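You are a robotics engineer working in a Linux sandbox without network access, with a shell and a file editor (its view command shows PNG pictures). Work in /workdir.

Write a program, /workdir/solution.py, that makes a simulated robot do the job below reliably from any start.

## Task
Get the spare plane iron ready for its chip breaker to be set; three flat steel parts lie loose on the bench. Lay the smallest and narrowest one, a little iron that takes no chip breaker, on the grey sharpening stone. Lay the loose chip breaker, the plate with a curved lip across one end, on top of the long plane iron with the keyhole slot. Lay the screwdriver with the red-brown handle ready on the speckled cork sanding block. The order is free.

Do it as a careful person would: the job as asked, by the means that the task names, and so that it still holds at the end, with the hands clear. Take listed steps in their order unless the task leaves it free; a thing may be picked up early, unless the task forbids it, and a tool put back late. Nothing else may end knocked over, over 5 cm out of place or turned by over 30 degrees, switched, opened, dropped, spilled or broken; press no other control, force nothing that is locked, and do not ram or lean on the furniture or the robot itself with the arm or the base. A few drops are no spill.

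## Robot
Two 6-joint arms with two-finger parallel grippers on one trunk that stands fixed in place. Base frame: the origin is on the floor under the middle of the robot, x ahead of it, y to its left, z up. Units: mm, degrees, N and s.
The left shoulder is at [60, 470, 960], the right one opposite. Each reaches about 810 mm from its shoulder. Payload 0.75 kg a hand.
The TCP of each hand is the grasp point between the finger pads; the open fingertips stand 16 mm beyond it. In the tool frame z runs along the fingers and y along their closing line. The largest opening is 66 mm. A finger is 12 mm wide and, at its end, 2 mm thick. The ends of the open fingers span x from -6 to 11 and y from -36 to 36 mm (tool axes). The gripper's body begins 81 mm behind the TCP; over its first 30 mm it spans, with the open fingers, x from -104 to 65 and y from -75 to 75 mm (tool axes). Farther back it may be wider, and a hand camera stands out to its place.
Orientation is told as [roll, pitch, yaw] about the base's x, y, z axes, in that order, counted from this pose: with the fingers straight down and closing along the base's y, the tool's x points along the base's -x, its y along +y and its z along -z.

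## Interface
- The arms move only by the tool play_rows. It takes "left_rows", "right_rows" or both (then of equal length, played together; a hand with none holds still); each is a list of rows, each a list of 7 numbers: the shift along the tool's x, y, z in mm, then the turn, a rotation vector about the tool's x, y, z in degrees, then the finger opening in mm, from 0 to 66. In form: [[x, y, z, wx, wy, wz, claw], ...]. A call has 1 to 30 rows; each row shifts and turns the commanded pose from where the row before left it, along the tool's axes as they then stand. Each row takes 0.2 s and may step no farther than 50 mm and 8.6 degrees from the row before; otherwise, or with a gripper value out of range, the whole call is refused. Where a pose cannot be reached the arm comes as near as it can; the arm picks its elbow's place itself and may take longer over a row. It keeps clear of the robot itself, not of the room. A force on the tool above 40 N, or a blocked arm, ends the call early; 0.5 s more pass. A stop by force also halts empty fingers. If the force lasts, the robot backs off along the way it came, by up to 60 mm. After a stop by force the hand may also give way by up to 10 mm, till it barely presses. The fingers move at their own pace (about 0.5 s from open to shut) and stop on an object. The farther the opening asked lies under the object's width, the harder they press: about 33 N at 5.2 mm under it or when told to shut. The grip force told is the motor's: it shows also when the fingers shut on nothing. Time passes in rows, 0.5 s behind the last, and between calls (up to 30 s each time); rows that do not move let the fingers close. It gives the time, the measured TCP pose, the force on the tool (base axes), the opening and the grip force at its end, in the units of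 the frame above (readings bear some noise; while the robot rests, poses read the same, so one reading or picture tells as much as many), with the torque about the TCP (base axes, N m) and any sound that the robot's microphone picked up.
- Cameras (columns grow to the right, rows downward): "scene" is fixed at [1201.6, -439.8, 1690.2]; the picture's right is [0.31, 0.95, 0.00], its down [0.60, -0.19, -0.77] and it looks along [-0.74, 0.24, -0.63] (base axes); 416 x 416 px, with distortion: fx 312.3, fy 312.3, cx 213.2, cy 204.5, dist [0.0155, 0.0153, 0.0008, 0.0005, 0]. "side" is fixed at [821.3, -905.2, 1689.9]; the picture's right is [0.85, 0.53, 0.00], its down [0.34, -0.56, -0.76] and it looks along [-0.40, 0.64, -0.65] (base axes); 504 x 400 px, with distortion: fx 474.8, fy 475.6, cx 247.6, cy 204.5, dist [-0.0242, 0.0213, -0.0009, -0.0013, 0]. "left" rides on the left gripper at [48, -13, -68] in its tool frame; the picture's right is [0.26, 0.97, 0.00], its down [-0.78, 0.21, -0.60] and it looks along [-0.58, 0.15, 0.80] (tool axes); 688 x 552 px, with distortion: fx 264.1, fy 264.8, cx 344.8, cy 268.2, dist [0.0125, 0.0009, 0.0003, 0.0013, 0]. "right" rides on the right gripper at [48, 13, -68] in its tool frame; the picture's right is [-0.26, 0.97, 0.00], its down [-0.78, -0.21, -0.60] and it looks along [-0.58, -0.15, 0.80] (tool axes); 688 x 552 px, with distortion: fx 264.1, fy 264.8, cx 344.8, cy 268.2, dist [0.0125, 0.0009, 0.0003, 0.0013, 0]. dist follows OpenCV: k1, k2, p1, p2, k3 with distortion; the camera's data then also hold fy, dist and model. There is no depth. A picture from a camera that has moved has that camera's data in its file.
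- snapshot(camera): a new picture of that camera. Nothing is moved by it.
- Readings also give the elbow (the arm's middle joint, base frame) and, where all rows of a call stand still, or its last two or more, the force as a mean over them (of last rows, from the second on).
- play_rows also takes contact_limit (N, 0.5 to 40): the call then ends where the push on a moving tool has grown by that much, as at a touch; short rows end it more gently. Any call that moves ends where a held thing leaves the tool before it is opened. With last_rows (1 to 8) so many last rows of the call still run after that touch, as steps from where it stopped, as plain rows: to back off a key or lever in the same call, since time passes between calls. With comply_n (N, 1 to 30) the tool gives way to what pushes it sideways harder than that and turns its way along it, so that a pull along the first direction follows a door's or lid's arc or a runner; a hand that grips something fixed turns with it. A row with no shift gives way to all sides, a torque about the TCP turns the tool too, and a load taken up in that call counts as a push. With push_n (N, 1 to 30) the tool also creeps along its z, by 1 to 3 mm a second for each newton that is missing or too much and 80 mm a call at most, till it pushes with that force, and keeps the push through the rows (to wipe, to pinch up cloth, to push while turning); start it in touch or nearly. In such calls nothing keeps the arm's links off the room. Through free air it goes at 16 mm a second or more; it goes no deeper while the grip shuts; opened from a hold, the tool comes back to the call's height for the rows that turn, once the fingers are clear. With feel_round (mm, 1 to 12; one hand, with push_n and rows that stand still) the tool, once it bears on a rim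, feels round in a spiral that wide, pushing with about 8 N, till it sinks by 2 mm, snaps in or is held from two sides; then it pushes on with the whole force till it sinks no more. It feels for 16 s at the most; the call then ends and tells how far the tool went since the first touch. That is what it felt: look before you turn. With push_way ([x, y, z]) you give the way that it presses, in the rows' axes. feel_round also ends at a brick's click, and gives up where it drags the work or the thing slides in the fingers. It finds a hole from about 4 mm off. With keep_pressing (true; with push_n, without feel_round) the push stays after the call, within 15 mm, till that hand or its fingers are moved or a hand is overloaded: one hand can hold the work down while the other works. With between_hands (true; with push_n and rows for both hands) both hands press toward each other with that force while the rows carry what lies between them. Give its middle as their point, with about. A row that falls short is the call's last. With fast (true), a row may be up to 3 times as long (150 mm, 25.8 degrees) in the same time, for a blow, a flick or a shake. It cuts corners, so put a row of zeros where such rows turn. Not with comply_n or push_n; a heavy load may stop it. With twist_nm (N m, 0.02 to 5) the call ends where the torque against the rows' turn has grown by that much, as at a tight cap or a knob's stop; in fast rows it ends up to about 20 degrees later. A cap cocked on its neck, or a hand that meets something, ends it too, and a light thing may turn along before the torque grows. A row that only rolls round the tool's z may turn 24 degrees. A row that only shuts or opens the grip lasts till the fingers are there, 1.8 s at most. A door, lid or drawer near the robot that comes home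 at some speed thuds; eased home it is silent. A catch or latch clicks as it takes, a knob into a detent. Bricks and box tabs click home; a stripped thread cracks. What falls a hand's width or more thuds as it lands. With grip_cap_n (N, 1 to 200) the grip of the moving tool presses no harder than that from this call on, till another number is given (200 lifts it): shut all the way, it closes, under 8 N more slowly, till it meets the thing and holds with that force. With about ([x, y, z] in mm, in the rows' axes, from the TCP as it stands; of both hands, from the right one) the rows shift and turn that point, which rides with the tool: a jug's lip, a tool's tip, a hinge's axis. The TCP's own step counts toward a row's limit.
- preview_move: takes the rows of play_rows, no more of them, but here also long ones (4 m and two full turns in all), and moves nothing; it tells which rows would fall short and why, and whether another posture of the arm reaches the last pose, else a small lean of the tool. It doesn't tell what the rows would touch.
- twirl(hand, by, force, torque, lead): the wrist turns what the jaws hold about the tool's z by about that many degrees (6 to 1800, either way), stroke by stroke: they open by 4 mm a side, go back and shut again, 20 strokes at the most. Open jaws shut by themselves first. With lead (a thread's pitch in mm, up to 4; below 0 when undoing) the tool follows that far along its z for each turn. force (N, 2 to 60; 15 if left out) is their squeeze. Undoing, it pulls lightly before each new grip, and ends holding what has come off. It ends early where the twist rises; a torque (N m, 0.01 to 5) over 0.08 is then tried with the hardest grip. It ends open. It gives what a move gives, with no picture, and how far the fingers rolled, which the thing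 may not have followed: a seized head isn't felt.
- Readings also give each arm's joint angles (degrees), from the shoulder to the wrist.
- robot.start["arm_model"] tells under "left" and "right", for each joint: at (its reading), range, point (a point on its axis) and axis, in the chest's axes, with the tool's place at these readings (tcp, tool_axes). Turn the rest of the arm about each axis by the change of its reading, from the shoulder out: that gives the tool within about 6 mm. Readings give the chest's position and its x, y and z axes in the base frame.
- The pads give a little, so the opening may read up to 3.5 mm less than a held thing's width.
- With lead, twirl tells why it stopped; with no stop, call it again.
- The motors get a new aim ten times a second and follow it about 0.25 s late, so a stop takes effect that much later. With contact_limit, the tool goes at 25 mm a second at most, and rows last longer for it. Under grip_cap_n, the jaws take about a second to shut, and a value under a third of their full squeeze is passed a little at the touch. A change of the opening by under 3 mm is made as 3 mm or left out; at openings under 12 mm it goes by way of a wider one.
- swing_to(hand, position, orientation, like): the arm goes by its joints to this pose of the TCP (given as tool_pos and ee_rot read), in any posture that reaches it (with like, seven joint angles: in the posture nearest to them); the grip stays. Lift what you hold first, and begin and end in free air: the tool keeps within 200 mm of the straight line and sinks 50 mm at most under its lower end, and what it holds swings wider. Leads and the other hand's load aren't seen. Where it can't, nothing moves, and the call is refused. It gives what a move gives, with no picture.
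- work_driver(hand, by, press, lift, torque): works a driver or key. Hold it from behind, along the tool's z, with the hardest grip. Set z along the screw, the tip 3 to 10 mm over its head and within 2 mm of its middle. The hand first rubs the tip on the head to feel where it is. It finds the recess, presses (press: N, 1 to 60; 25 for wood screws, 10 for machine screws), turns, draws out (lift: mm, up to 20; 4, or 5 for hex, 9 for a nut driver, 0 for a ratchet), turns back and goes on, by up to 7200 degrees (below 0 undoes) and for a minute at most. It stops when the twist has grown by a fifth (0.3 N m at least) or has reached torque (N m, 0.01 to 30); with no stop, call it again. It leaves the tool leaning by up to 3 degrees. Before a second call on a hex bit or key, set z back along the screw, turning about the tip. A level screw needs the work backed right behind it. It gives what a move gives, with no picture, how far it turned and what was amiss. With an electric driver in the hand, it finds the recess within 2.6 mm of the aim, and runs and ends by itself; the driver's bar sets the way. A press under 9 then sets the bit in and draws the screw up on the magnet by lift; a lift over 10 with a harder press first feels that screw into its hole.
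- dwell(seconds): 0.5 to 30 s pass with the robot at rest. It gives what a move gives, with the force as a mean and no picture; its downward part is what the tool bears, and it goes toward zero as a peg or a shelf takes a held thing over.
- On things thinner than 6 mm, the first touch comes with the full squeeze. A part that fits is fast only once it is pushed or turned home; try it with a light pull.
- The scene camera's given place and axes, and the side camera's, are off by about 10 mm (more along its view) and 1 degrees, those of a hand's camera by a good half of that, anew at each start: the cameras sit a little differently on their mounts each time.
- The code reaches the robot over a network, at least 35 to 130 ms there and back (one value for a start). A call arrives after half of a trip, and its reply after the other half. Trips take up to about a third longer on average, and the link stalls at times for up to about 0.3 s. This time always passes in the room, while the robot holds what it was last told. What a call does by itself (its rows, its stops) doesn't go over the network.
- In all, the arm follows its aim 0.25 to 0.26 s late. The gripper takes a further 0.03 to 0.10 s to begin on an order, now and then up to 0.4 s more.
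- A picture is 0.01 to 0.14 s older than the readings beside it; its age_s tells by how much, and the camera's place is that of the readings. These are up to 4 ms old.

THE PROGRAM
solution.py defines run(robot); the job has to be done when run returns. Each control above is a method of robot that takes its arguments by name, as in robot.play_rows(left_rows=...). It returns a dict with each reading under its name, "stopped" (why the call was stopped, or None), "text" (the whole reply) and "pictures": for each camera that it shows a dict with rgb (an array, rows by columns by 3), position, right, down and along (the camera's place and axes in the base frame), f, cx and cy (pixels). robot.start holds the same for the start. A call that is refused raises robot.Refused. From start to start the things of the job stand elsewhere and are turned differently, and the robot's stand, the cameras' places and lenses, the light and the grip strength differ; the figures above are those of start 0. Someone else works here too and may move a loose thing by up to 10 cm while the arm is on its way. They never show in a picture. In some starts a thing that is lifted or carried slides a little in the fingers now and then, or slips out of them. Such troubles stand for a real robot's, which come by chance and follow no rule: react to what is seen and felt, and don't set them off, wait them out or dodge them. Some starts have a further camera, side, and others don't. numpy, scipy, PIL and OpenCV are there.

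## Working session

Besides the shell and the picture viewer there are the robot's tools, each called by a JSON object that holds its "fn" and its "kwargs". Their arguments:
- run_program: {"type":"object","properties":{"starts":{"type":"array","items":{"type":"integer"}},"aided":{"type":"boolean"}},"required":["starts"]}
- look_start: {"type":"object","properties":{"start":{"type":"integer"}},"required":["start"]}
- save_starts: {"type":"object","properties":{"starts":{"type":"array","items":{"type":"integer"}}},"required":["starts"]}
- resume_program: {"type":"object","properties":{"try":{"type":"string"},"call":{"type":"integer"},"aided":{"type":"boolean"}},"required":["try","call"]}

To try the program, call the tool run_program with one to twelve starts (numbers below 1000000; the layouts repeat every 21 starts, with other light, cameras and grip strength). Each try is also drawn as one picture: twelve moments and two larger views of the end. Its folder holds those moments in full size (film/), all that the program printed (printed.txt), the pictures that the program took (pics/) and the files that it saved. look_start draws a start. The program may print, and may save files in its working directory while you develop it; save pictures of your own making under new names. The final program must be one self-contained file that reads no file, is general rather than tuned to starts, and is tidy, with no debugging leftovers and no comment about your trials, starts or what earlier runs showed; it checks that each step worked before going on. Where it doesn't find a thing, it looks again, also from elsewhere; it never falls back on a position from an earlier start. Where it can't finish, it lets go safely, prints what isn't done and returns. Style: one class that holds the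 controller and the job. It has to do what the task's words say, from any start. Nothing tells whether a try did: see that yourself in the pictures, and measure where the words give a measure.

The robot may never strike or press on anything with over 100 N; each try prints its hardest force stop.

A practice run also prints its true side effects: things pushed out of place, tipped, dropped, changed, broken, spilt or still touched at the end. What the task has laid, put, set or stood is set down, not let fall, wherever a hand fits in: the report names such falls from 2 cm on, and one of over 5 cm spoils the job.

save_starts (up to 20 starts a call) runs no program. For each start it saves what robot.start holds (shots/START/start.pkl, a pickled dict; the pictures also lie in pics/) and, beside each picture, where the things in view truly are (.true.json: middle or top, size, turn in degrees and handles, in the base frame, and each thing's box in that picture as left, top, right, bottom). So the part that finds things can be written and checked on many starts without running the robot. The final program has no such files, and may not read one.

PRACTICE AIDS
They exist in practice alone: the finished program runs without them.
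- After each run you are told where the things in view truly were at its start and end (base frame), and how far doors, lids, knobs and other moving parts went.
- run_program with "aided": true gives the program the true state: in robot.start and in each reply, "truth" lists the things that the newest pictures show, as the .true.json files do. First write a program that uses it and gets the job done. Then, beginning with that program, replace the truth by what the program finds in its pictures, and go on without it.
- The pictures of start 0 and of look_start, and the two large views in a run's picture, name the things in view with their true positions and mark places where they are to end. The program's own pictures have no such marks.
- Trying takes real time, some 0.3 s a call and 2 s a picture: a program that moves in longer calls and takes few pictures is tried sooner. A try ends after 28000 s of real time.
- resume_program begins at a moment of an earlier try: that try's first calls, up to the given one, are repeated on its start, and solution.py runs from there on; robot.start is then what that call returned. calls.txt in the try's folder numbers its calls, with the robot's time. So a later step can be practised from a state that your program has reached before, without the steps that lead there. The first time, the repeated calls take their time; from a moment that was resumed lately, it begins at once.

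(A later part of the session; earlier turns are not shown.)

{"fn": "run_program", "kwargs": {"starts": [2011,2012,2013,2014,2015,2016,2017,2018,2019,2020]}}

```text
start 2011: the program ran to its end; ended at 383 s after 227 calls; force stops 0; side effects: none; picture: runs/035_start2011/film.png
truly, at the start (base frame, mm): block plane iron middle [510.0, 30.0, 881.0], turned -59.0 degrees; diamond sharpening stone middle [559.0, -168.0, 893.0], turned 98.0 degrees; spare chip breaker middle [440.0, 173.0, 888.0], turned 0.0 degrees; spare iron middle [504.0, -32.0, 881.0], turned -63.0 degrees; chip breaker screwdriver middle [483.0, 310.0, 890.0], turned 92.0 degrees; sanding block middle [549.0, 165.0, 895.0], turned -14.0 degrees; spare chip breaker screw middle [440.0, 192.0, 883.0], turned to 179.9 degrees (shut 0.0, open 180.0); beeswax block middle [560.0, 450.0, 891.0], turned 70.0 degrees; smoothing plane lateral lever middle [515.0, -415.0, 985.0], turned to 0.0 degrees (shut -24.0, open 24.0)
truly, at the end (base frame, mm): block plane iron middle [552.0, -158.0, 907.0], turned -82.0 degrees; diamond sharpening stone middle [559.0, -168.0, 893.0], turned 98.0 degrees; spare chip breaker middle [497.0, -36.0, 890.0], turned -64.0 degrees; spare iron middle [504.0, -32.0, 881.0], turned -63.0 degrees; chip breaker screwdriver middle [563.0, 170.0, 920.0], turned 73.0 degrees; sanding block middle [550.0, 161.0, 895.0], turned -14.0 degrees; smoothing plane cam lever middle [512.0, -438.0, 988.0], turned to -0.0 degrees (shut 0.0, open 95.0); smoothing plane lateral lever middle [515.0, -415.0, 985.0], turned to 0.0 degrees (shut -24.0, open 24.0); smoothing plane iron middle [508.0, -459.0, 950.0], turned -8.0 degrees; smoothing plane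 lever cap middle [505.0, -485.0, 939.0], turned -8.0 degrees; smoothing plane chip breaker middle [505.0, -483.0, 932.0], turned -8.0 degrees; smoothing plane middle [507.0, -466.0, 942.0], turned -8.0 degrees; smoothing plane depth wheel middle [510.0, -446.0, 914.0], turned to 60.0 degrees (shut -120.0, open 240.0); jack plane cam lever middle [613.0, -415.0, 988.0], turned to -0.0 degrees (shut 0.0, open 95.0); jack plane lateral lever middle [616.0, -392.0, 986.0], turned to 0.0 degrees (shut -24.0, open 24.0); beeswax block middle [560.0, 450.0, 891.0], turned 70.0 degrees
truly, parts that move: spare chip breaker screw turns from 0 (shut) to 180 (open) degrees: 179.9 at the start, 179.9 to 180 on the way, 180 at the end; smoothing plane lateral lever turns from -24 (shut) to 24 (open) degrees: 0 at the start, 0 to 0 on the way, 0 at the end; smoothing plane cam lever turns from 0 (shut) to 95 (open) degrees: -0 at the start, -0 to -0 on the way, -0 at the end; smoothing plane depth wheel turns from -120 (shut) to 240 (open) degrees: 60 at the start, 60 to 60 on the way, 60 at the end; jack plane cam lever turns from 0 (shut) to 95 (open) degrees: -0 at the start, -0 to -0 on the way, -0 at the end; jack plane lateral lever turns from -24 (shut) to 24 (open) degrees: 0 at the start, 0 to 0 on the way, 0 at the end; short jack plane depth wheel turns from -120 (shut) to 240 (open) degrees: 60 at the start, 60 to 60 on the way, 60 at the end; short jack plane cam lever turns from 0 (shut) to 95 (open) degrees: -0 at the start, -0 to -0 on the way, -0 at the end
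transfer failed: it has moved
transfer failed: stopped in row 7 (left hand): the held thing left the tool
transfer failed: stopped in row 6 (left hand): the held thing left the tool
still_in_place failed: it isn't where it was
transfer failed: it isn't in the fingers
transfer failed: it isn't where it was
transfer failed: it isn't where it was
transfer failed: it isn't where it was
transfer failed: it isn't where it was
done

start 2012: the program ran to its end; ended at 230 s after 149 calls; force stops 0; side effects: none; picture: runs/035_start2012/film.png
truly, at the start (base frame, mm): block plane iron middle [518.0, -10.0, 881.0], turned -128.0 degrees; diamond sharpening stone middle [540.0, -218.0, 893.0], turned 86.0 degrees; spare chip breaker middle [490.0, 123.0, 888.0], turned 0.0 degrees; spare iron middle [554.0, -82.0, 881.0], turned -63.0 degrees; chip breaker screwdriver middle [487.0, 399.0, 890.0], turned 168.0 degrees; sanding block middle [594.0, 121.0, 895.0], turned 128.0 degrees; smoothing plane lever cap middle [555.0, -535.0, 939.0], turned -8.0 degrees; smoothing plane chip breaker middle [555.0, -533.0, 932.0], turned -8.0 degrees; spare chip breaker screw middle [490.0, 142.0, 883.0], turned to 179.9 degrees (shut 0.0, open 180.0); smoothing plane iron middle [558.0, -509.0, 950.0], turned -8.0 degrees; smoothing plane cam lever middle [562.0, -488.0, 988.0], turned to -0.0 degrees (shut 0.0, open 95.0); poplar batten middle [599.0, -636.0, 884.0], turned -7.0 degrees; smoothing plane middle [557.0, -516.0, 942.0], turned -8.0 degrees; jack plane lever cap middle [655.0, -511.0, 939.0], turned -9.0 degrees; jack plane chip breaker middle [656.0, -508.0, 933.0], turned -9.0 degrees; jack plane iron middle [659.0, -485.0, 950.0],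 turned -9.0 degrees
truly, at the end (base frame, mm): block plane iron middle [540.0, -207.0, 907.0], turned 87.0 degrees; diamond sharpening stone middle [540.0, -218.0, 893.0], turned 86.0 degrees; spare chip breaker middle [547.0, -87.0, 891.0], turned -63.0 degrees; spare iron middle [554.0, -82.0, 881.0], turned -63.0 degrees; chip breaker screwdriver middle [600.0, 112.0, 920.0], turned 48.0 degrees; sanding block middle [594.0, 121.0, 895.0], turned 128.0 degrees; smoothing plane cam lever middle [562.0, -488.0, 988.0], turned to -0.0 degrees (shut 0.0, open 95.0); smoothing plane iron middle [558.0, -509.0, 950.0], turned -8.0 degrees; smoothing plane lever cap middle [555.0, -535.0, 939.0], turned -8.0 degrees; smoothing plane middle [557.0, -516.0, 942.0], turned -8.0 degrees; smoothing plane depth wheel middle [560.0, -496.0, 914.0], turned to 60.0 degrees (shut -120.0, open 240.0); smoothing plane chip breaker middle [555.0, -533.0, 932.0], turned -8.0 degrees; jack plane cam lever middle [663.0, -465.0, 988.0], turned to -0.0 degrees (shut 0.0, open 95.0); jack plane lateral lever middle [666.0, -442.0, 986.0], turned to 0.0 degrees (shut -24.0, open 24.0); beeswax block middle [610.0, 400.0, 891.0], turned 70.0 degrees; jack plane iron middle [659.0, -485.0, 950.0], turned -9.0 degrees
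truly, parts that move: spare chip breaker screw turns from 0 (shut) to 180 (open) degrees: 179.9 at the start, 178.3 to 179.9 on the way, 178.8 at the end; smoothing plane cam lever turns from 0 (shut) to 95 (open) degrees: -0 at the start, -0 to -0 on the way, -0 at the end; jack plane cam lever turns from 0 (shut) to 95 (open) degrees: -0 at the start, -0 to -0 on the way, -0 at the end; jack plane lateral lever turns from -24 (shut) to 24 (open) degrees: 0 at the start, 0 to 0 on the way, 0 at the end; smoothing plane lateral lever turns from -24 (shut) to 24 (open) degrees: 0 at the start, 0 to 0 on the way, 0 at the end; smoothing plane depth wheel turns from -120 (shut) to 240 (open) degrees: 60 at the start, 60 to 60 on the way, 60 at the end; jack plane depth wheel turns from -120 (shut) to 240 (open) degrees: 60 at the start, 60 to 60 on the way, 60 at the end; short jack plane depth wheel turns from -120 (shut) to 240 (open) degrees: 60 at the start, 60 to 60 on the way, 60 at the end
done

start 2013: the program ran to its end; ended at 177 s after 112 calls; force stops 0; side effects: none; picture: runs/035_start2013/film.png
truly, at the start (base frame, mm): block plane iron middle [434.0, -76.0, 881.0], turned -18.0 degrees; diamond sharpening stone middle [540.0, -270.0, 893.0], turned 90.0 degrees; spare chip breaker middle [440.0, 73.0, 888.0], turned 0.0 degrees; spare iron middle [504.0, -132.0, 881.0], turned -63.0 degrees; chip breaker screwdriver middle [356.0, 274.0, 890.0], turned -76.0 degrees; sanding block middle [555.0, 73.0, 895.0], turned -137.0 degrees; spare chip breaker screw middle [440.0, 92.0, 883.0], turned to 179.9 degrees (shut 0.0, open 180.0); beeswax block middle [560.0, 350.0, 891.0], turned 70.0 degrees
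truly, at the end (base frame, mm): block plane iron middle [538.0, -268.0, 907.0], turned -91.0 degrees; diamond sharpening stone middle [540.0, -270.0, 893.0], turned 90.0 degrees; spare chip breaker middle [494.0, -134.0, 891.0], turned -63.0 degrees; spare iron middle [504.0, -132.0, 881.0], turned -63.0 degrees; chip breaker screwdriver middle [564.0, 60.0, 920.0], turned 94.0 degrees; sanding block middle [555.0, 73.0, 895.0], turned -137.0 degrees; smoothing plane lateral lever middle [515.0, -515.0, 985.0], turned to 0.0 degrees (shut -24.0, open 24.0); smoothing plane cam lever middle [512.0, -538.0, 988.0], turned to -0.0 degrees (shut 0.0, open 95.0); smoothing plane iron middle [508.0, -559.0, 950.0], turned -8.0 degrees; smoothing plane depth wheel middle [510.0, -546.0, 914.0], turned to 60.0 degrees (shut -120.0, open 240.0); smoothing plane middle [507.0, -566.0, 942.0], turned -8.0 degrees; smoothing plane lever cap middle [505.0, -585.0, 939.0], turned -8.0 degrees; smoothing plane chip breaker middle [505.0, -583.0, 932.0], turned -8.0 degrees; jack plane cam lever middle [613.0, -515.0, 988.0], turned to -0.0 degrees (shut 0.0, open 95.0); beeswax block middle [560.0, 350.0, 891.0], turned 70.0 degrees; jack plane iron middle [609.0, -535.0, 950.0], turned -9.0 degrees
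truly, parts that move: spare chip breaker screw turns from 0 (shut) to 180 (open) degrees: 179.9 at the start, 179.8 to 180 on the way, 180 at the end; smoothing plane depth wheel turns from -120 (shut) to 240 (open) degrees: 60 at the start, 60 to 60 on the way, 60 at the end; jack plane lateral lever turns from -24 (shut) to 24 (open) degrees: 0 at the start, 0 to 0 on the way, 0 at the end; jack plane cam lever turns from 0 (shut) to 95 (open) degrees: -0 at the start, -0 to -0 on the way, -0 at the end; jack plane depth wheel turns from -120 (shut) to 240 (open) degrees: 60 at the start, 60 to 60 on the way, 60 at the end; smoothing plane lateral lever turns from -24 (shut) to 24 (open) degrees: 0 at the start, 0 to 0 on the way, 0 at the end; smoothing plane cam lever turns from 0 (shut) to 95 (open) degrees: -0 at the start, -0 to -0 on the way, -0 at the end; short jack plane cam lever turns from 0 (shut) to 95 (open) degrees: -0 at the start, -0 to -0 on the way, -0 at the end
done

start 2014: the program ran to its end; ended at 121 s after 77 calls; force stops 0; side effects: none; picture: runs/035_start2014/film.png
truly, at the start (base frame, mm): block plane iron middle [463.0, -73.0, 881.0], turned 117.0 degrees; diamond sharpening stone middle [540.0, -270.0, 893.0], turned 90.0 degrees; spare chip breaker middle [440.0, 73.0, 888.0], turned 0.0 degrees; spare iron middle [504.0, -132.0, 881.0], turned -63.0 degrees; chip breaker screwdriver middle [423.0, 274.0, 890.0], turned -169.0 degrees; sanding block middle [548.0, 220.0, 895.0], turned -138.0 degrees; smoothing plane lever cap middle [505.0, -585.0, 939.0], turned -8.0 degrees; smoothing plane chip breaker middle [505.0, -583.0, 932.0], turned -8.0 degrees; smoothing plane cam lever middle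 [512.0, -538.0, 988.0], turned to -0.0 degrees (shut 0.0, open 95.0); smoothing plane iron middle [508.0, -559.0, 950.0], turned -8.0 degrees; spare chip breaker screw middle [440.0, 92.0, 883.0], turned to 179.9 degrees (shut 0.0, open 180.0); smoothing plane lateral lever middle [515.0, -515.0, 985.0], turned to 0.0 degrees (shut -24.0, open 24.0); smoothing plane middle [507.0, -566.0, 942.0], turned -8.0 degrees; poplar batten middle [549.0, -686.0, 884.0], turned -7.0 degrees; smoothing plane depth wheel middle [510.0, -546.0, 914.0], turned to 60.0 degrees (shut -120.0, open 240.0); jack plane lever cap middle [605.0, -561.0, 939.0], turned -9.0 degrees
truly, at the end (base frame, mm): block plane iron middle [540.0, -264.0, 907.0], turned 89.0 degrees; diamond sharpening stone middle [540.0, -270.0, 893.0], turned 90.0 degrees; spare chip breaker middle [499.0, -135.0, 890.0], turned -64.0 degrees; spare iron middle [504.0, -132.0, 881.0], turned -63.0 degrees; chip breaker screwdriver middle [557.0, 232.0, 920.0], turned 122.0 degrees; sanding block middle [548.0, 220.0, 895.0], turned -138.0 degrees; smoothing plane lateral lever middle [515.0, -515.0, 985.0], turned to 0.0 degrees (shut -24.0, open 24.0); smoothing plane cam lever middle [512.0, -538.0, 988.0], turned to -0.0 degrees (shut 0.0, open 95.0); smoothing plane iron middle [508.0, -559.0, 950.0], turned -8.0 degrees; smoothing plane depth wheel middle [510.0, -546.0, 914.0], turned to 60.0 degrees (shut -120.0, open 240.0); smoothing plane middle [507.0, -566.0, 942.0], turned -8.0 degrees; smoothing plane lever cap middle [505.0, -585.0, 939.0], turned -8.0 degrees; smoothing plane chip breaker middle [505.0, -583.0, 932.0], turned -8.0 degrees; jack plane cam lever middle [613.0, -515.0, 988.0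], turned to -0.0 degrees (shut 0.0, open 95.0); beeswax block middle [560.0, 350.0, 891.0], turned 70.0 degrees; jack plane iron middle [609.0, -535.0, 950.0], turned -9.0 degrees
truly, parts that move: smoothing plane cam lever turns from 0 (shut) to 95 (open) degrees: -0 at the start, -0 to -0 on the way, -0 at the end; spare chip breaker screw turns from 0 (shut) to 180 (open) degrees: 179.9 at the start, 179.5 to 180 on the way, 179.5 at the end; smoothing plane lateral lever turns from -24 (shut) to 24 (open) degrees: 0 at the start, 0 to 0 on the way, 0 at the end; smoothing plane depth wheel turns from -120 (shut) to 240 (open) degrees: 60 at the start, 60 to 60 on the way, 60 at the end; jack plane cam lever turns from 0 (shut) to 95 (open) degrees: -0 at the start, -0 to -0 on the way, -0 at the end; jack plane lateral lever turns from -24 (shut) to 24 (open) degrees: 0 at the start, 0 to 0 on the way, 0 at the end; short jack plane depth wheel turns from -120 (shut) to 240 (open) degrees: 60 at the start, 60 to 60 on the way, 60 at the end; short jack plane cam lever turns from 0 (shut) to 95 (open) degrees: -0 at the start, -0 to -0 on the way, -0 at the end
done

start 2015: the program ran to its end; ended at 196 s after 128 calls; force stops 0; side effects: none; picture: runs/035_start2015/film.png
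truly, at the start (base frame, mm): block plane iron middle [451.0, 73.0, 881.0], turned 92.0 degrees; diamond sharpening stone middle [492.0, -170.0, 893.0], turned 86.0 degrees; spare chip breaker middle [440.0, 173.0, 888.0], turned 0.0 degrees; spare iron middle [504.0, -32.0, 881.0], turned -63.0 degrees; chip breaker screwdriver middle [565.0, 338.0, 890.0], turned -62.0 degrees; sanding block middle [610.0, 207.0, 895.0], turned 139.0 degrees; spare chip breaker screw middle [440.0, 192.0, 883.0], turned to 179.9 degrees (shut 0.0, open 180.0); beeswax block middle [560.0, 450.0, 891.0], turned 70.0 degrees; smoothing plane lateral lever middle [515.0, -415.0, 985.0], turned to 0.0 degrees (shut -24.0, open 24.0)
truly, at the end (base frame, mm): block plane iron middle [489.0, -166.0, 907.0], turned 87.0 degrees; diamond sharpening stone middle [492.0, -170.0, 893.0], turned 86.0 degrees; spare chip breaker middle [495.0, -35.0, 891.0], turned -63.0 degrees; spare iron middle [504.0, -32.0, 881.0], turned -63.0 degrees; chip breaker screwdriver middle [600.0, 212.0, 920.0], turned -121.0 degrees; sanding block middle [610.0, 207.0, 895.0], turned 139.0 degrees; smoothing plane cam lever middle [512.0, -438.0, 988.0], turned to -0.0 degrees (shut 0.0, open 95.0); smoothing plane lateral lever middle [515.0, -415.0, 985.0], turned to 0.0 degrees (shut -24.0, open 24.0); smoothing plane iron middle [508.0, -459.0, 950.0], turned -8.0 degrees; smoothing plane lever cap middle [505.0, -485.0, 939.0], turned -8.0 degrees; smoothing plane chip breaker middle [505.0, -483.0, 932.0], turned -8.0 degrees; smoothing plane middle [507.0, -466.0, 942.0], turned -8.0 degrees; smoothing plane depth wheel middle [510.0, -446.0, 914.0], turned to 60.0 degrees (shut -120.0, open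 240.0); jack plane cam lever middle [613.0, -415.0, 988.0], turned to -0.0 degrees (shut 0.0, open 95.0); jack plane lateral lever middle [616.0, -392.0, 986.0], turned to 0.0 degrees (shut -24.0, open 24.0); beeswax block middle [560.0, 450.0, 891.0], turned 70.0 degrees
truly, parts that move: spare chip breaker screw turns from 0 (shut) to 180 (open) degrees: 179.9 at the start, 179.9 to 180 on the way, 180 at the end; smoothing plane lateral lever turns from -24 (shut) to 24 (open) degrees: 0 at the start, 0 to 0 on the way, 0 at the end; smoothing plane cam lever turns from 0 (shut) to 95 (open) degrees: -0 at the start, -0 to -0 on the way, -0 at the end; smoothing plane depth wheel turns from -120 (shut) to 240 (open) degrees: 60 at the start, 60 to 60 on the way, 60 at the end; jack plane cam lever turns from 0 (shut) to 95 (open) degrees: -0 at the start, -0 to -0 on the way, -0 at the end; short jack plane depth wheel turns from -120 (shut) to 240 (open) degrees: 60 at the start, 60 to 60 on the way, 60 at the end; short jack plane cam lever turns from 0 (shut) to 95 (open) degrees: -0 at the start, -0 to -0 on the way, -0 at the end; short jack plane lateral lever turns from -24 (shut) to 24 (open) degrees: 0 at the start, 0 to 0 on the way, 0 at the end
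done

start 2016: the program ran to its end; ended at 210 s after 143 calls; force stops 1, the hardest at 40 N; side effects: none; picture: runs/035_start2016/film.png
truly, at the start (base frame, mm): block plane iron middle [514.0, -26.0, 881.0], turned -71.0 degrees; diamond sharpening stone middle [540.0, -220.0, 893.0], turned 90.0 degrees; spare chip breaker middle [440.0, 123.0, 888.0], turned 0.0 degrees; spare iron middle [504.0, -82.0, 883.0], turned -63.0 degrees; chip breaker screwdriver middle [651.0, 264.0, 890.0], turned 88.0 degrees; sanding block middle [538.0, 89.0, 895.0], turned -171.0 degrees; smoothing plane lever cap middle [505.0, -535.0, 939.0], turned -8.0 degrees; spare chip breaker screw middle [440.0, 142.0, 883.0], turned to 179.9 degrees (shut 0.0, open 180.0); smoothing plane chip breaker middle [505.0, -533.0, 932.0], turned -8.0 degrees; smoothing plane iron middle [508.0, -509.0, 950.0], turned -8.0 degrees; poplar batten middle [549.0, -636.0, 884.0], turned -7.0 degrees; smoothing plane cam lever middle [512.0, -488.0, 988.0], turned to -0.0 degrees (shut 0.0, open 95.0); smoothing plane middle [507.0, -516.0, 942.0], turned -8.0 degrees; smoothing plane lateral lever middle [515.0, -465.0, 985.0], turned to 0.0 degrees (shut -24.0, open 24.0); smoothing plane depth wheel middle [510.0, -496.0, 914.0], turned to 60.0 degrees (shut -120.0, open 240.0); jack plane lever cap middle [605.0, -511.0, 939.0], turned -9.0 degrees
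truly, at the end (base frame, mm): block plane iron middle [541.0, -216.0, 907.0], turned -90.0 degrees; diamond sharpening stone middle [540.0, -220.0, 893.0], turned 90.0 degrees; spare chip breaker middle [498.0, -85.0, 890.0], turned -63.0 degrees; spare iron middle [504.0, -82.0, 881.0], turned -63.0 degrees; chip breaker screwdriver middle [550.0, 97.0, 920.0], turned 89.0 degrees; sanding block middle [538.0, 89.0, 895.0], turned -171.0 degrees; smoothing plane cam lever middle [512.0, -488.0, 988.0], turned to -0.0 degrees (shut 0.0, open 95.0); smoothing plane iron middle [508.0, -509.0, 950.0], turned -8.0 degrees; smoothing plane lever cap middle [505.0, -535.0, 939.0], turned -8.0 degrees; smoothing plane middle [507.0, -516.0, 942.0], turned -8.0 degrees; smoothing plane depth wheel middle [510.0, -496.0, 914.0], turned to 60.0 degrees (shut -120.0, open 240.0); smoothing plane chip breaker middle [505.0, -533.0, 932.0], turned -8.0 degrees; jack plane cam lever middle [613.0, -465.0, 988.0], turned to -0.0 degrees (shut 0.0, open 95.0); jack plane lateral lever middle [616.0, -442.0, 986.0], turned to 0.0 degrees (shut -24.0, open 24.0); beeswax block middle [560.0, 400.0, 891.0], turned 70.0 degrees; jack plane iron middle [609.0, -485.0, 950.0], turned -9.0 degrees
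truly, parts that move: spare chip breaker screw turns from 0 (shut) to 180 (open) degrees: 179.9 at the start, 169.5 to 180 on the way, 169.6 at the end; smoothing plane cam lever turns from 0 (shut) to 95 (open) degrees: -0 at the start, -0 to -0 on the way, -0 at the end; smoothing plane lateral lever turns from -24 (shut) to 24 (open) degrees: 0 at the start, 0 to 0 on the way, 0 at the end; smoothing plane depth wheel turns from -120 (shut) to 240 (open) degrees: 60 at the start, 60 to 60 on the way, 60 at the end; jack plane cam lever turns from 0 (shut) to 95 (open) degrees: -0 at the start, -0 to -0 on the way, -0 at the end; jack plane lateral lever turns from -24 (shut) to 24 (open) degrees: 0 at the start, 0 to 0 on the way, 0 at the end; jack plane depth wheel turns from -120 (shut) to 240 (open) degrees: 60 at the start, 60 to 60 on the way, 60 at the end; short jack plane cam lever turns from 0 (shut) to 95 (open) degrees: -0 at the start, -0 to -0 on the way, -0 at the end
transfer failed: it isn't in the fingers
done

start 2017: the program ran to its end; ended at 186 s after 112 calls; force stops 0; side effects: none; picture: runs/035_start2017/film.png
truly, at the start (base frame, mm): block plane iron middle [499.0, -17.0, 881.0], turned -89.0 degrees; diamond sharpening stone middle [540.0, -220.0, 893.0], turned 90.0 degrees; spare chip breaker middle [440.0, 123.0, 888.0], turned 0.0 degrees; spare iron middle [504.0, -82.0, 881.0], turned -63.0 degrees; chip breaker screwdriver middle [519.0, 298.0, 890.0], turned 109.0 degrees; sanding block middle [584.0, 78.0, 895.0], turned 167.0 degrees; smoothing plane lever cap middle [505.0, -535.0, 939.0], turned -8.0 degrees; smoothing plane chip breaker middle [505.0, -533.0, 932.0], turned -8.0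 degrees; poplar batten middle [549.0, -636.0, 884.0], turned -7.0 degrees; smoothing plane iron middle [508.0, -509.0, 950.0], turned -8.0 degrees; smoothing plane cam lever middle [512.0, -488.0, 988.0], turned to -0.0 degrees (shut 0.0, open 95.0); smoothing plane middle [507.0, -516.0, 942.0], turned -8.0 degrees; smoothing plane depth wheel middle [510.0, -496.0, 914.0], turned to 60.0 degrees (shut -120.0, open 240.0); smoothing plane lateral lever middle [515.0, -465.0, 985.0], turned to 0.0 degrees (shut -24.0, open 24.0); beeswax block middle [560.0, 400.0, 891.0], turned 70.0 degrees; jack plane lever cap middle [605.0, -511.0, 939.0], turned -9.0 degrees
truly, at the end (base frame, mm): block plane iron middle [539.0, -213.0, 907.0], turned -91.0 degrees; diamond sharpening stone middle [540.0, -220.0, 893.0], turned 90.0 degrees; spare chip breaker middle [496.0, -86.0, 890.0], turned -63.0 degrees; spare iron middle [504.0, -82.0, 881.0], turned -63.0 degrees; chip breaker screwdriver middle [598.0, 79.0, 920.0], turned 67.0 degrees; sanding block middle [584.0, 78.0, 895.0], turned 167.0 degrees; smoothing plane lateral lever middle [515.0, -465.0, 985.0], turned to 0.0 degrees (shut -24.0, open 24.0); smoothing plane cam lever middle [512.0, -488.0, 988.0], turned to -0.0 degrees (shut 0.0, open 95.0); smoothing plane iron middle [508.0, -509.0, 950.0], turned -8.0 degrees; smoothing plane lever cap middle [505.0, -535.0, 939.0], turned -8.0 degrees; smoothing plane middle [507.0, -516.0, 942.0], turned -8.0 degrees; smoothing plane depth wheel middle [510.0, -496.0, 914.0], turned to 60.0 degrees (shut -120.0, open 240.0); smoothing plane chip breaker middle [505.0, -533.0, 932.0], turned -8.0 degrees; jack plane cam lever middle [613.0, -465.0, 988.0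], turned to -0.0 degrees (shut 0.0, open 95.0); jack plane lateral lever middle [616.0, -442.0, 986.0], turned to 0.0 degrees (shut -24.0, open 24.0); beeswax block middle [560.0, 400.0, 891.0], turned 70.0 degrees
truly, parts that move: smoothing plane cam lever turns from 0 (shut) to 95 (open) degrees: -0 at the start, -0 to -0 on the way, -0 at the end; smoothing plane depth wheel turns from -120 (shut) to 240 (open) degrees: 60 at the start, 60 to 60 on the way, 60 at the end; smoothing plane lateral lever turns from -24 (shut) to 24 (open) degrees: 0 at the start, 0 to 0 on the way, 0 at the end; jack plane cam lever turns from 0 (shut) to 95 (open) degrees: -0 at the start, -0 to -0 on the way, -0 at the end; jack plane lateral lever turns from -24 (shut) to 24 (open) degrees: 0 at the start, 0 to 0 on the way, 0 at the end; spare chip breaker screw turns from 0 (shut) to 180 (open) degrees: 179.9 at the start, 177.5 to 179.9 on the way, 177.5 at the end; jack plane depth wheel turns from -120 (shut) to 240 (open) degrees: 60 at the start, 60 to 60 on the way, 60 at the end; short jack plane cam lever turns from 0 (shut) to 95 (open) degrees: -0 at the start, -0 to -0 on the way, -0 at the end
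done

start 2018: the program ran to its end; ended at 214 s after 148 calls; force stops 1, the hardest at 40 N; side effects: none; picture: runs/035_start2018/film.png
truly, at the start (base frame, mm): block plane iron middle [507.0, 119.0, 881.0], turned -2.0 degrees; diamond sharpening stone middle [511.0, -216.0, 893.0], turned -84.0 degrees; spare chip breaker middle [440.0, 123.0, 888.0], turned 0.0 degrees; spare iron middle [504.0, -82.0, 881.0], turned -63.0 degrees; chip breaker screwdriver middle [447.0, 284.0, 890.0], turned -179.0 degrees; sanding block middle [617.0, 125.0, 895.0], turned 168.0 degrees; beeswax block middle [560.0, 400.0, 891.0], turned 70.0 degrees; short jack plane cam lever middle [806.0, 254.0, 985.0], turned to -0.0 degrees (shut 0.0, open 95.0)
truly, at the end (base frame, mm): block plane iron middle [510.0, -210.0, 907.0], turned -84.0 degrees; diamond sharpening stone middle [511.0, -216.0, 893.0], turned -84.0 degrees; spare chip breaker middle [495.0, -83.0, 890.0], turned -63.0 degrees; spare iron middle [504.0, -79.0, 881.0], turned -64.0 degrees; chip breaker screwdriver middle [627.0, 121.0, 920.0], turned 69.0 degrees; sanding block middle [616.0, 118.0, 895.0], turned 169.0 degrees; smoothing plane lateral lever middle [515.0, -465.0, 985.0], turned to 0.0 degrees (shut -24.0, open 24.0); smoothing plane cam lever middle [512.0, -488.0, 988.0], turned to -0.0 degrees (shut 0.0, open 95.0); smoothing plane iron middle [508.0, -509.0, 950.0], turned -8.0 degrees; smoothing plane lever cap middle [505.0, -535.0, 939.0], turned -8.0 degrees; smoothing plane middle [507.0, -516.0, 942.0], turned -8.0 degrees; smoothing plane depth wheel middle [510.0, -496.0, 914.0], turned to 60.0 degrees (shut -120.0, open 240.0); smoothing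 plane chip breaker middle [505.0, -533.0, 932.0], turned -8.0 degrees; jack plane cam lever middle [613.0, -465.0, 988.0], turned to -0.0 degrees (shut 0.0, open 95.0); beeswax block middle [560.0, 400.0, 891.0], turned 70.0 degrees; jack plane iron middle [609.0, -485.0, 950.0], turned -9.0 degrees
truly, parts that move: short jack plane cam lever turns from 0 (shut) to 95 (open) degrees: -0 at the start, -0 to -0 on the way, -0 at the end; smoothing plane lateral lever turns from -24 (shut) to 24 (open) degrees: 0 at the start, 0 to 0 on the way, 0 at the end; smoothing plane cam lever turns from 0 (shut) to 95 (open) degrees: -0 at the start, -0 to -0 on the way, -0 at the end; smoothing plane depth wheel turns from -120 (shut) to 240 (open) degrees: 60 at the start, 60 to 60 on the way, 60 at the end; jack plane cam lever turns from 0 (shut) to 95 (open) degrees: -0 at the start, -0 to -0 on the way, -0 at the end; spare chip breaker screw turns from 0 (shut) to 180 (open) degrees: 179.9 at the start, 178.1 to 179.9 on the way, 178.3 at the end; jack plane lateral lever turns from -24 (shut) to 24 (open) degrees: 0 at the start, 0 to 0 on the way, 0 at the end; short jack plane depth wheel turns from -120 (shut) to 240 (open) degrees: 60 at the start, 60 to 60 on the way, 60 at the end
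transfer failed: stopped in row 6 (right hand): the held thing left the tool
done

start 2019: the program ran to its end; ended at 191 s after 120 calls; force stops 0; side effects: none; picture: runs/035_start2019/film.png
truly, at the start (base frame, mm): block plane iron middle [473.0, -13.0, 881.0], turned 161.0 degrees; diamond sharpening stone middle [598.0, -221.0, 893.0], turned -89.0 degrees; spare chip breaker middle [440.0, 123.0, 888.0], turned 0.0 degrees; spare iron middle [504.0, -82.0, 881.0], turned -63.0 degrees; chip breaker screwdriver middle [421.0, 274.0, 890.0], turned -56.0 degrees; sanding block middle [601.0, 100.0, 895.0], turned -144.0 degrees; spare chip breaker screw middle [440.0, 142.0, 883.0], turned to 179.9 degrees (shut 0.0, open 180.0); beeswax block middle [560.0, 400.0, 891.0], turned 70.0 degrees; smoothing plane lateral lever middle [515.0, -465.0, 985.0], turned to 0.0 degrees (shut -24.0, open 24.0)
truly, at the end (base frame, mm): block plane iron middle [589.0, -211.0, 907.0], turned 90.0 degrees; diamond sharpening stone middle [598.0, -221.0, 893.0], turned -89.0 degrees; spare chip breaker middle [496.0, -83.0, 891.0], turned -61.0 degrees; spare iron middle [505.0, -84.0, 881.0], turned -62.0 degrees; chip breaker screwdriver middle [605.0, 89.0, 920.0], turned 88.0 degrees; sanding block middle [600.0, 102.0, 895.0], turned -144.0 degrees; smoothing plane lateral lever middle [515.0, -465.0, 985.0], turned to 0.0 degrees (shut -24.0, open 24.0); smoothing plane cam lever middle [512.0, -488.0, 988.0], turned to -0.0 degrees (shut 0.0, open 95.0); smoothing plane iron middle [508.0, -509.0, 950.0], turned -8.0 degrees; smoothing plane lever cap middle [505.0, -535.0, 939.0], turned -8.0 degrees; smoothing plane middle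 [507.0, -516.0, 942.0], turned -8.0 degrees; smoothing plane depth wheel middle [510.0, -496.0, 914.0], turned to 60.0 degrees (shut -120.0, open 240.0); smoothing plane chip breaker middle [505.0, -533.0, 932.0], turned -8.0 degrees; jack plane lateral lever middle [616.0, -442.0, 986.0], turned to 0.0 degrees (shut -24.0, open 24.0); jack plane cam lever middle [613.0, -465.0, 988.0], turned to -0.0 degrees (shut 0.0, open 95.0); beeswax block middle [560.0, 400.0, 891.0], turned 70.0 degrees
truly, parts that move: spare chip breaker screw turns from 0 (shut) to 180 (open) degrees: 179.9 at the start, 179.9 to 180 on the way, 179.9 at the end; smoothing plane lateral lever turns from -24 (shut) to 24 (open) degrees: 0 at the start, 0 to 0 on the way, 0 at the end; smoothing plane cam lever turns from 0 (shut) to 95 (open) degrees: -0 at the start, -0 to -0 on the way, -0 at the end; smoothing plane depth wheel turns from -120 (shut) to 240 (open) degrees: 60 at the start, 60 to 60 on the way, 60 at the end; jack plane cam lever turns from 0 (shut) to 95 (open) degrees: -0 at the start, -0 to -0 on the way, -0 at the end; jack plane lateral lever turns from -24 (shut) to 24 (open) degrees: 0 at the start, 0 to 0 on the way, 0 at the end; jack plane depth wheel turns from -120 (shut) to 240 (open) degrees: 60 at the start, 60 to 60 on the way, 60 at the end; short jack plane depth wheel turns from -120 (shut) to 240 (open) degrees: 60 at the start, 60 to 60 on the way, 60 at the end
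done

start 2020: the program ran to its end; ended at 145 s after 99 calls; force stops 0; side effects: none; picture: runs/035_start2020/film.png
truly, at the start (base frame, mm): block plane iron middle [490.0, -2.0, 881.0], turned -53.0 degrees; diamond sharpening stone middle [540.0, -220.0, 893.0], turned 90.0 degrees; spare chip breaker middle [440.0, 123.0, 888.0], turned 0.0 degrees; spare iron middle [504.0, -82.0, 881.0], turned -63.0 degrees; chip breaker screwdriver middle [422.0, 312.0, 890.0], turned 51.0 degrees; sanding block middle [550.0, 138.0, 895.0], turned -176.0 degrees; spare chip breaker screw middle [440.0, 142.0, 883.0], turned to 179.9 degrees (shut 0.0, open 180.0); beeswax block middle [560.0, 400.0, 891.0], turned 70.0 degrees
truly, at the end (base frame, mm): block plane iron middle [540.0, -212.0, 907.0], turned -91.0 degrees; diamond sharpening stone middle [540.0, -220.0, 893.0], turned 90.0 degrees; spare chip breaker middle [497.0, -86.0, 890.0], turned -63.0 degrees; spare iron middle [504.0, -82.0, 881.0], turned -63.0 degrees; chip breaker screwdriver middle [562.0, 139.0, 920.0], turned 83.0 degrees; sanding block middle [550.0, 138.0, 895.0], turned -176.0 degrees; smoothing plane lateral lever middle [515.0, -465.0, 985.0], turned to 0.0 degrees (shut -24.0, open 24.0); smoothing plane cam lever middle [512.0, -488.0, 988.0], turned to -0.0 degrees (shut 0.0, open 95.0); smoothing plane iron middle [508.0, -509.0, 950.0], turned -8.0 degrees; smoothing plane lever cap middle [505.0, -535.0, 939.0], turned -8.0 degrees; smoothing plane middle [507.0, -516.0, 942.0], turned -8.0 degrees; smoothing plane depth wheel middle [510.0, -496.0, 914.0], turned to 60.0 degrees (shut -120.0, open 240.0); smoothing plane chip breaker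 middle [505.0, -533.0, 932.0], turned -8.0 degrees; jack plane cam lever middle [613.0, -465.0, 988.0], turned to -0.0 degrees (shut 0.0, open 95.0); beeswax block middle [560.0, 400.0, 891.0], turned 70.0 degrees; jack plane iron middle [609.0, -485.0, 950.0], turned -9.0 degrees
truly, parts that move: spare chip breaker screw turns from 0 (shut) to 180 (open) degrees: 179.9 at the start, 178 to 180 on the way, 180 at the end; jack plane lateral lever turns from -24 (shut) to 24 (open) degrees: 0 at the start, 0 to 0 on the way, 0 at the end; jack plane cam lever turns from 0 (shut) to 95 (open) degrees: -0 at the start, -0 to -0 on the way, -0 at the end; jack plane depth wheel turns from -120 (shut) to 240 (open) degrees: 60 at the start, 60 to 60 on the way, 60 at the end; smoothing plane lateral lever turns from -24 (shut) to 24 (open) degrees: 0 at the start, 0 to 0 on the way, 0 at the end; smoothing plane cam lever turns from 0 (shut) to 95 (open) degrees: -0 at the start, -0 to -0 on the way, -0 at the end; smoothing plane depth wheel turns from -120 (shut) to 240 (open) degrees: 60 at the start, 60 to 60 on the way, 60 at the end; short jack plane cam lever turns from 0 (shut) to 95 (open) degrees: -0 at the start, -0 to -0 on the way, -0 at the end
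done
```

View /workdir/runs/035_start2011/film.png

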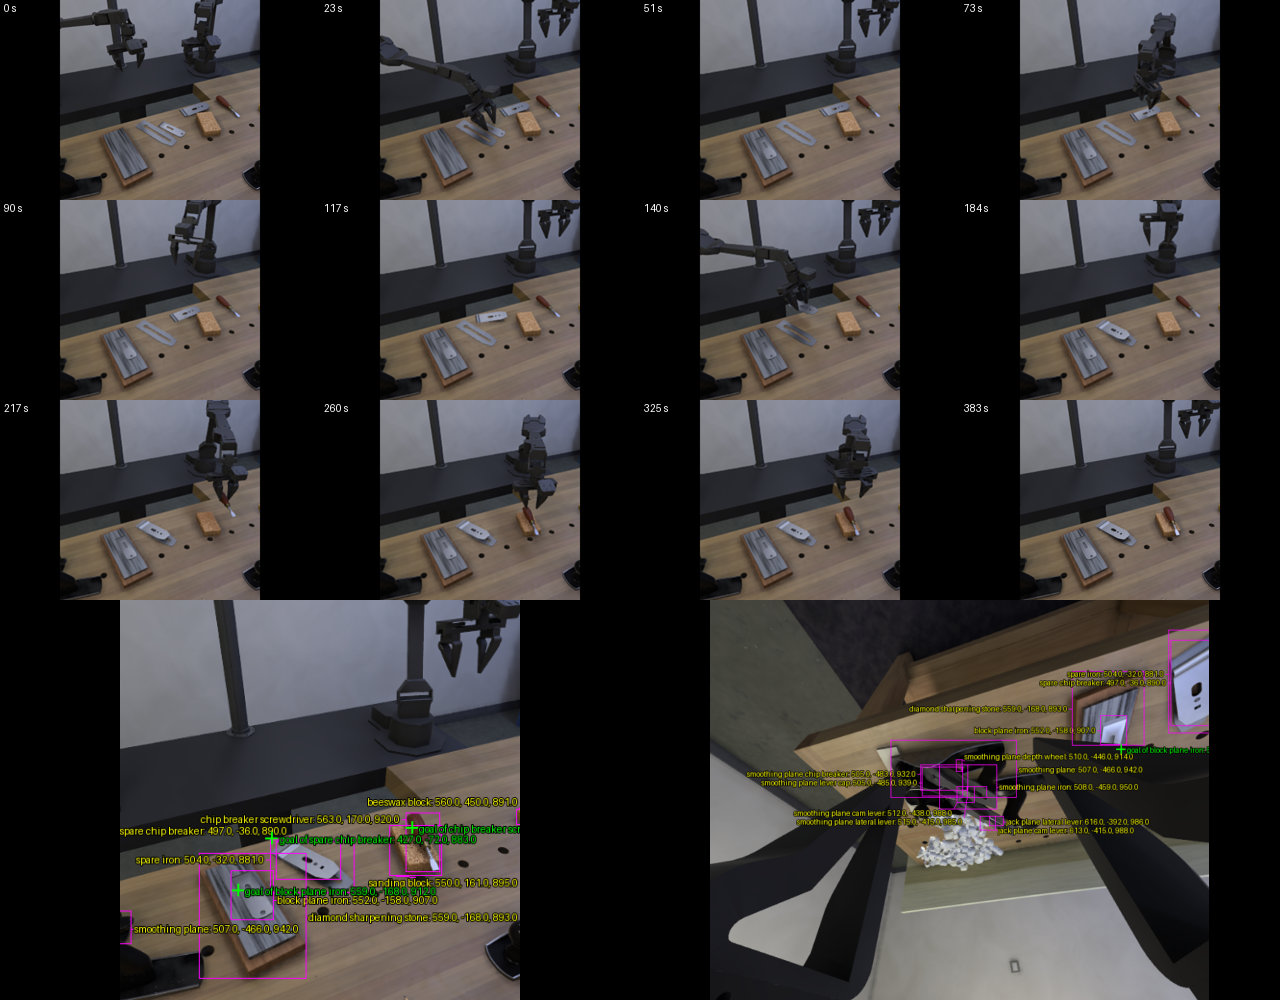

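```bash
cd /workdir && ls runs/035_start2011 runs/035_start2011/film && cat runs/035_start2011/printed.txt && wc -l runs/035_start2011/calls.txt && head -c 6000 runs/035_start2011/calls.txt
```

```text
runs/035_start2011:
calls.txt
film
film.png
pics
printed.txt
solution.py

runs/035_start2011/film:
00_0s.png
01_23s.png
02_51s.png
03_73s.png
04_90s.png
05_117s.png
06_140s.png
07_184s.png
08_217s.png
09_260s.png
10_325s.png
11_383s.png
transfer failed: it has moved
transfer failed: stopped in row 7 (left hand): the held thing left the tool
transfer failed: stopped in row 6 (left hand): the held thing left the tool
still_in_place failed: it isn't where it was
transfer failed: it isn't in the fingers
transfer failed: it isn't where it was
transfer failed: it isn't where it was
transfer failed: it isn't where it was
transfer failed: it isn't where it was
done
227 runs/035_start2011/calls.txt
1 1.2 s swing_to
2 2.9 s swing_to
3 4.9 s play_rows
4 4.9 s snapshot
5 10.2 s play_rows
6 12.3 s play_rows
7 12.4 s snapshot
8 16.9 s play_rows
9 17.0 s snapshot
10 19.8 s play_rows
11 21.0 s play_rows
12 21.1 s snapshot
13 23.2 s play_rows
14 24.2 s play_rows
15 25.2 s play_rows
16 26.1 s play_rows
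17 27.1 s play_rows
18 27.2 s snapshot
19 29.2 s play_rows
20 29.3 s snapshot
21 30.8 s play_rows
22 30.9 s snapshot
23 33.7 s play_rows
24 33.8 s snapshot
25 39.4 s play_rows
26 40.8 s play_rows
27 41.7 s play_rows
28 43.5 s play_rows
29 44.9 s play_rows
30 44.9 s snapshot
31 51.0 s play_rows
32 54.4 s play_rows
33 54.5 s snapshot
34 56.9 s play_rows
35 58.2 s play_rows
36 58.3 s snapshot
37 60.0 s play_rows
38 66.9 s play_rows
39 66.9 s snapshot
40 72.7 s play_rows
41 73.9 s play_rows
42 74.0 s snapshot
43 77.6 s play_rows
44 77.7 s snapshot
45 79.5 s play_rows
46 79.5 s snapshot
47 81.1 s play_rows
48 81.1 s snapshot
49 83.3 s play_rows
50 84.2 s swing_to
51 85.0 s play_rows
52 89.9 s play_rows
53 90.0 s snapshot
54 94.6 s play_rows
55 94.7 s snapshot
56 96.7 s play_rows
57 97.9 s play_rows
58 98.0 s snapshot
59 99.9 s play_rows
60 100.0 s snapshot
61 102.2 s play_rows
62 102.3 s snapshot
63 103.8 s play_rows
64 103.9 s snapshot
65 107.5 s play_rows
66 108.9 s play_rows
67 109.8 s play_rows
68 111.6 s play_rows
69 112.8 s play_rows
70 112.8 s snapshot
71 117.4 s play_rows
72 118.2 s swing_to
73 122.0 s play_rows
74 122.1 s snapshot
75 123.9 s play_rows
76 125.0 s play_rows
77 125.1 s snapshot
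78 127.1 s play_rows
79 128.1 s play_rows
80 129.1 s play_rows
81 130.0 s play_rows
82 130.1 s snapshot
83 132.3 s play_rows
84 132.3 s snapshot
85 134.4 s play_rows
86 134.4 s snapshot
87 136.5 s play_rows
88 136.5 s snapshot
89 139.9 s play_rows
90 140.0 s snapshot
91 144.2 s play_rows
92 145.2 s play_rows
93 146.8 s play_rows
94 147.8 s play_rows
95 149.5 s play_rows
96 150.7 s play_rows
97 150.7 s snapshot
98 157.7 s play_rows
99 159.9 s play_rows
100 160.0 s snapshot
101 162.0 s play_rows
102 163.3 s play_rows
103 163.4 s snapshot
104 165.0 s play_rows
105 166.0 s play_rows
106 166.1 s snapshot
107 167.7 s play_rows
108 167.7 s snapshot
109 169.3 s play_rows
110 169.3 s snapshot
111 171.5 s play_rows
112 172.3 s swing_to
113 173.1 s play_rows
114 174.6 s play_rows
115 174.7 s snapshot
116 183.7 s play_rows
117 183.7 s snapshot
118 192.2 s play_rows
119 193.0 s swing_to
120 195.0 s play_rows
121 195.1 s snapshot
122 201.0 s play_rows
123 202.6 s play_rows
124 202.7 s snapshot
125 205.7 s play_rows
126 205.7 s snapshot
127 207.8 s play_rows
128 209.2 s play_rows
129 209.2 s snapshot
130 210.9 s play_rows
131 211.8 s play_rows
132 211.9 s snapshot
133 213.5 s play_rows
134 213.6 s snapshot
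135 214.6 s play_rows
136 214.7 s snapshot
137 217.1 s play_rows
138 217.1 s snapshot
139 219.4 s play_rows
140 220.8 s play_rows
141 221.7 s play_rows
142 223.5 s play_rows
143 224.8 s play_rows
144 224.9 s snapshot
145 228.0 s play_rows
146 231.0 s play_rows
147 231.0 s snapshot
148 235.1 s play_rows
149 235.2 s snapshot
150 240.2 s play_rows
151 240.2 s snapshot
152 246.4 s play_rows
153 248.5 s play_rows
154 248.6 s snapshot
155 253.1 s play_rows
156 253.1 s snapshot
157 255.7 s play_rows
158 256.8 s play_rows
159 257.8 s play_rows
160 258.8 s play_rows
161 259.7 s play_rows
162 260.7 s play_rows
163 260.8 s snapshot
164 262.3 s play_rows
165 263.3 s play_rows
166 264.2 s play_rows
167 265.2 s play_rows
168 266.2 s play_rows
169 266.2 s snapshot
170 268.5 s play_rows
171 269.5 s play_rows
172 270.4 s play_rows
173 271.4 s play_rows
174 272.4 s play_rows
175 272.4 s snapshot
176 274.6 s play_rows
177 274.7 s snapshot
178 276.3 s play_rows
179 277.7 s play_rows
180 279.7 s play_rows
181 279.7 s snapshot
182 286.1 s play_rows
183 286.2 s snapshot
184 288.5 s play_rows
185 290.1 s play_rows
186 290.1 s snapshot
187 293.3 s play_rows
188 293.4 s snapshot
189 295.6 s play_rows
190 298.6 s play_rows
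191 300.8 s play_rows
192 300.8 s snapshot
193 305.1 s play_rows
194 306.7 s play_rows
195 306.8 s snapshot
196 309.8 s play_rows
197 311.4 s play_rows
198 311.5 s snapshot
199 314.8 s play_rows
200 316.9 s play_rows
201 317.0 s snapshot
202 325.4 s play_rows
203 325.5 s snapshot
204 327.8 s play_rows
205 334.4 s play_rows
206 336.0 s play_rows
207 336.0 s snapshot
208 339.3 s play_rows
209 341.4 s play_rows
210 341.5 s snapshot
211 345.3 s play_rows
212 345.3 s snapshot
213 347.8 s play_rows
214 350.6 s play_rows
215 352.8 s play_rows
216 352.8 s snapshot
217 357.2 s play_rows
218 360.0 s play_rows
219 360.0 s snapshot
220 365.5 s play_rows
221 368.3 s play_rows
222 368.4 s snapshot
223 375.4 s play_rows
224 375.4 s snapshot
225 377.9 s play_rows
226 377.9 s snapshot
227 382.5 s play_rows
```

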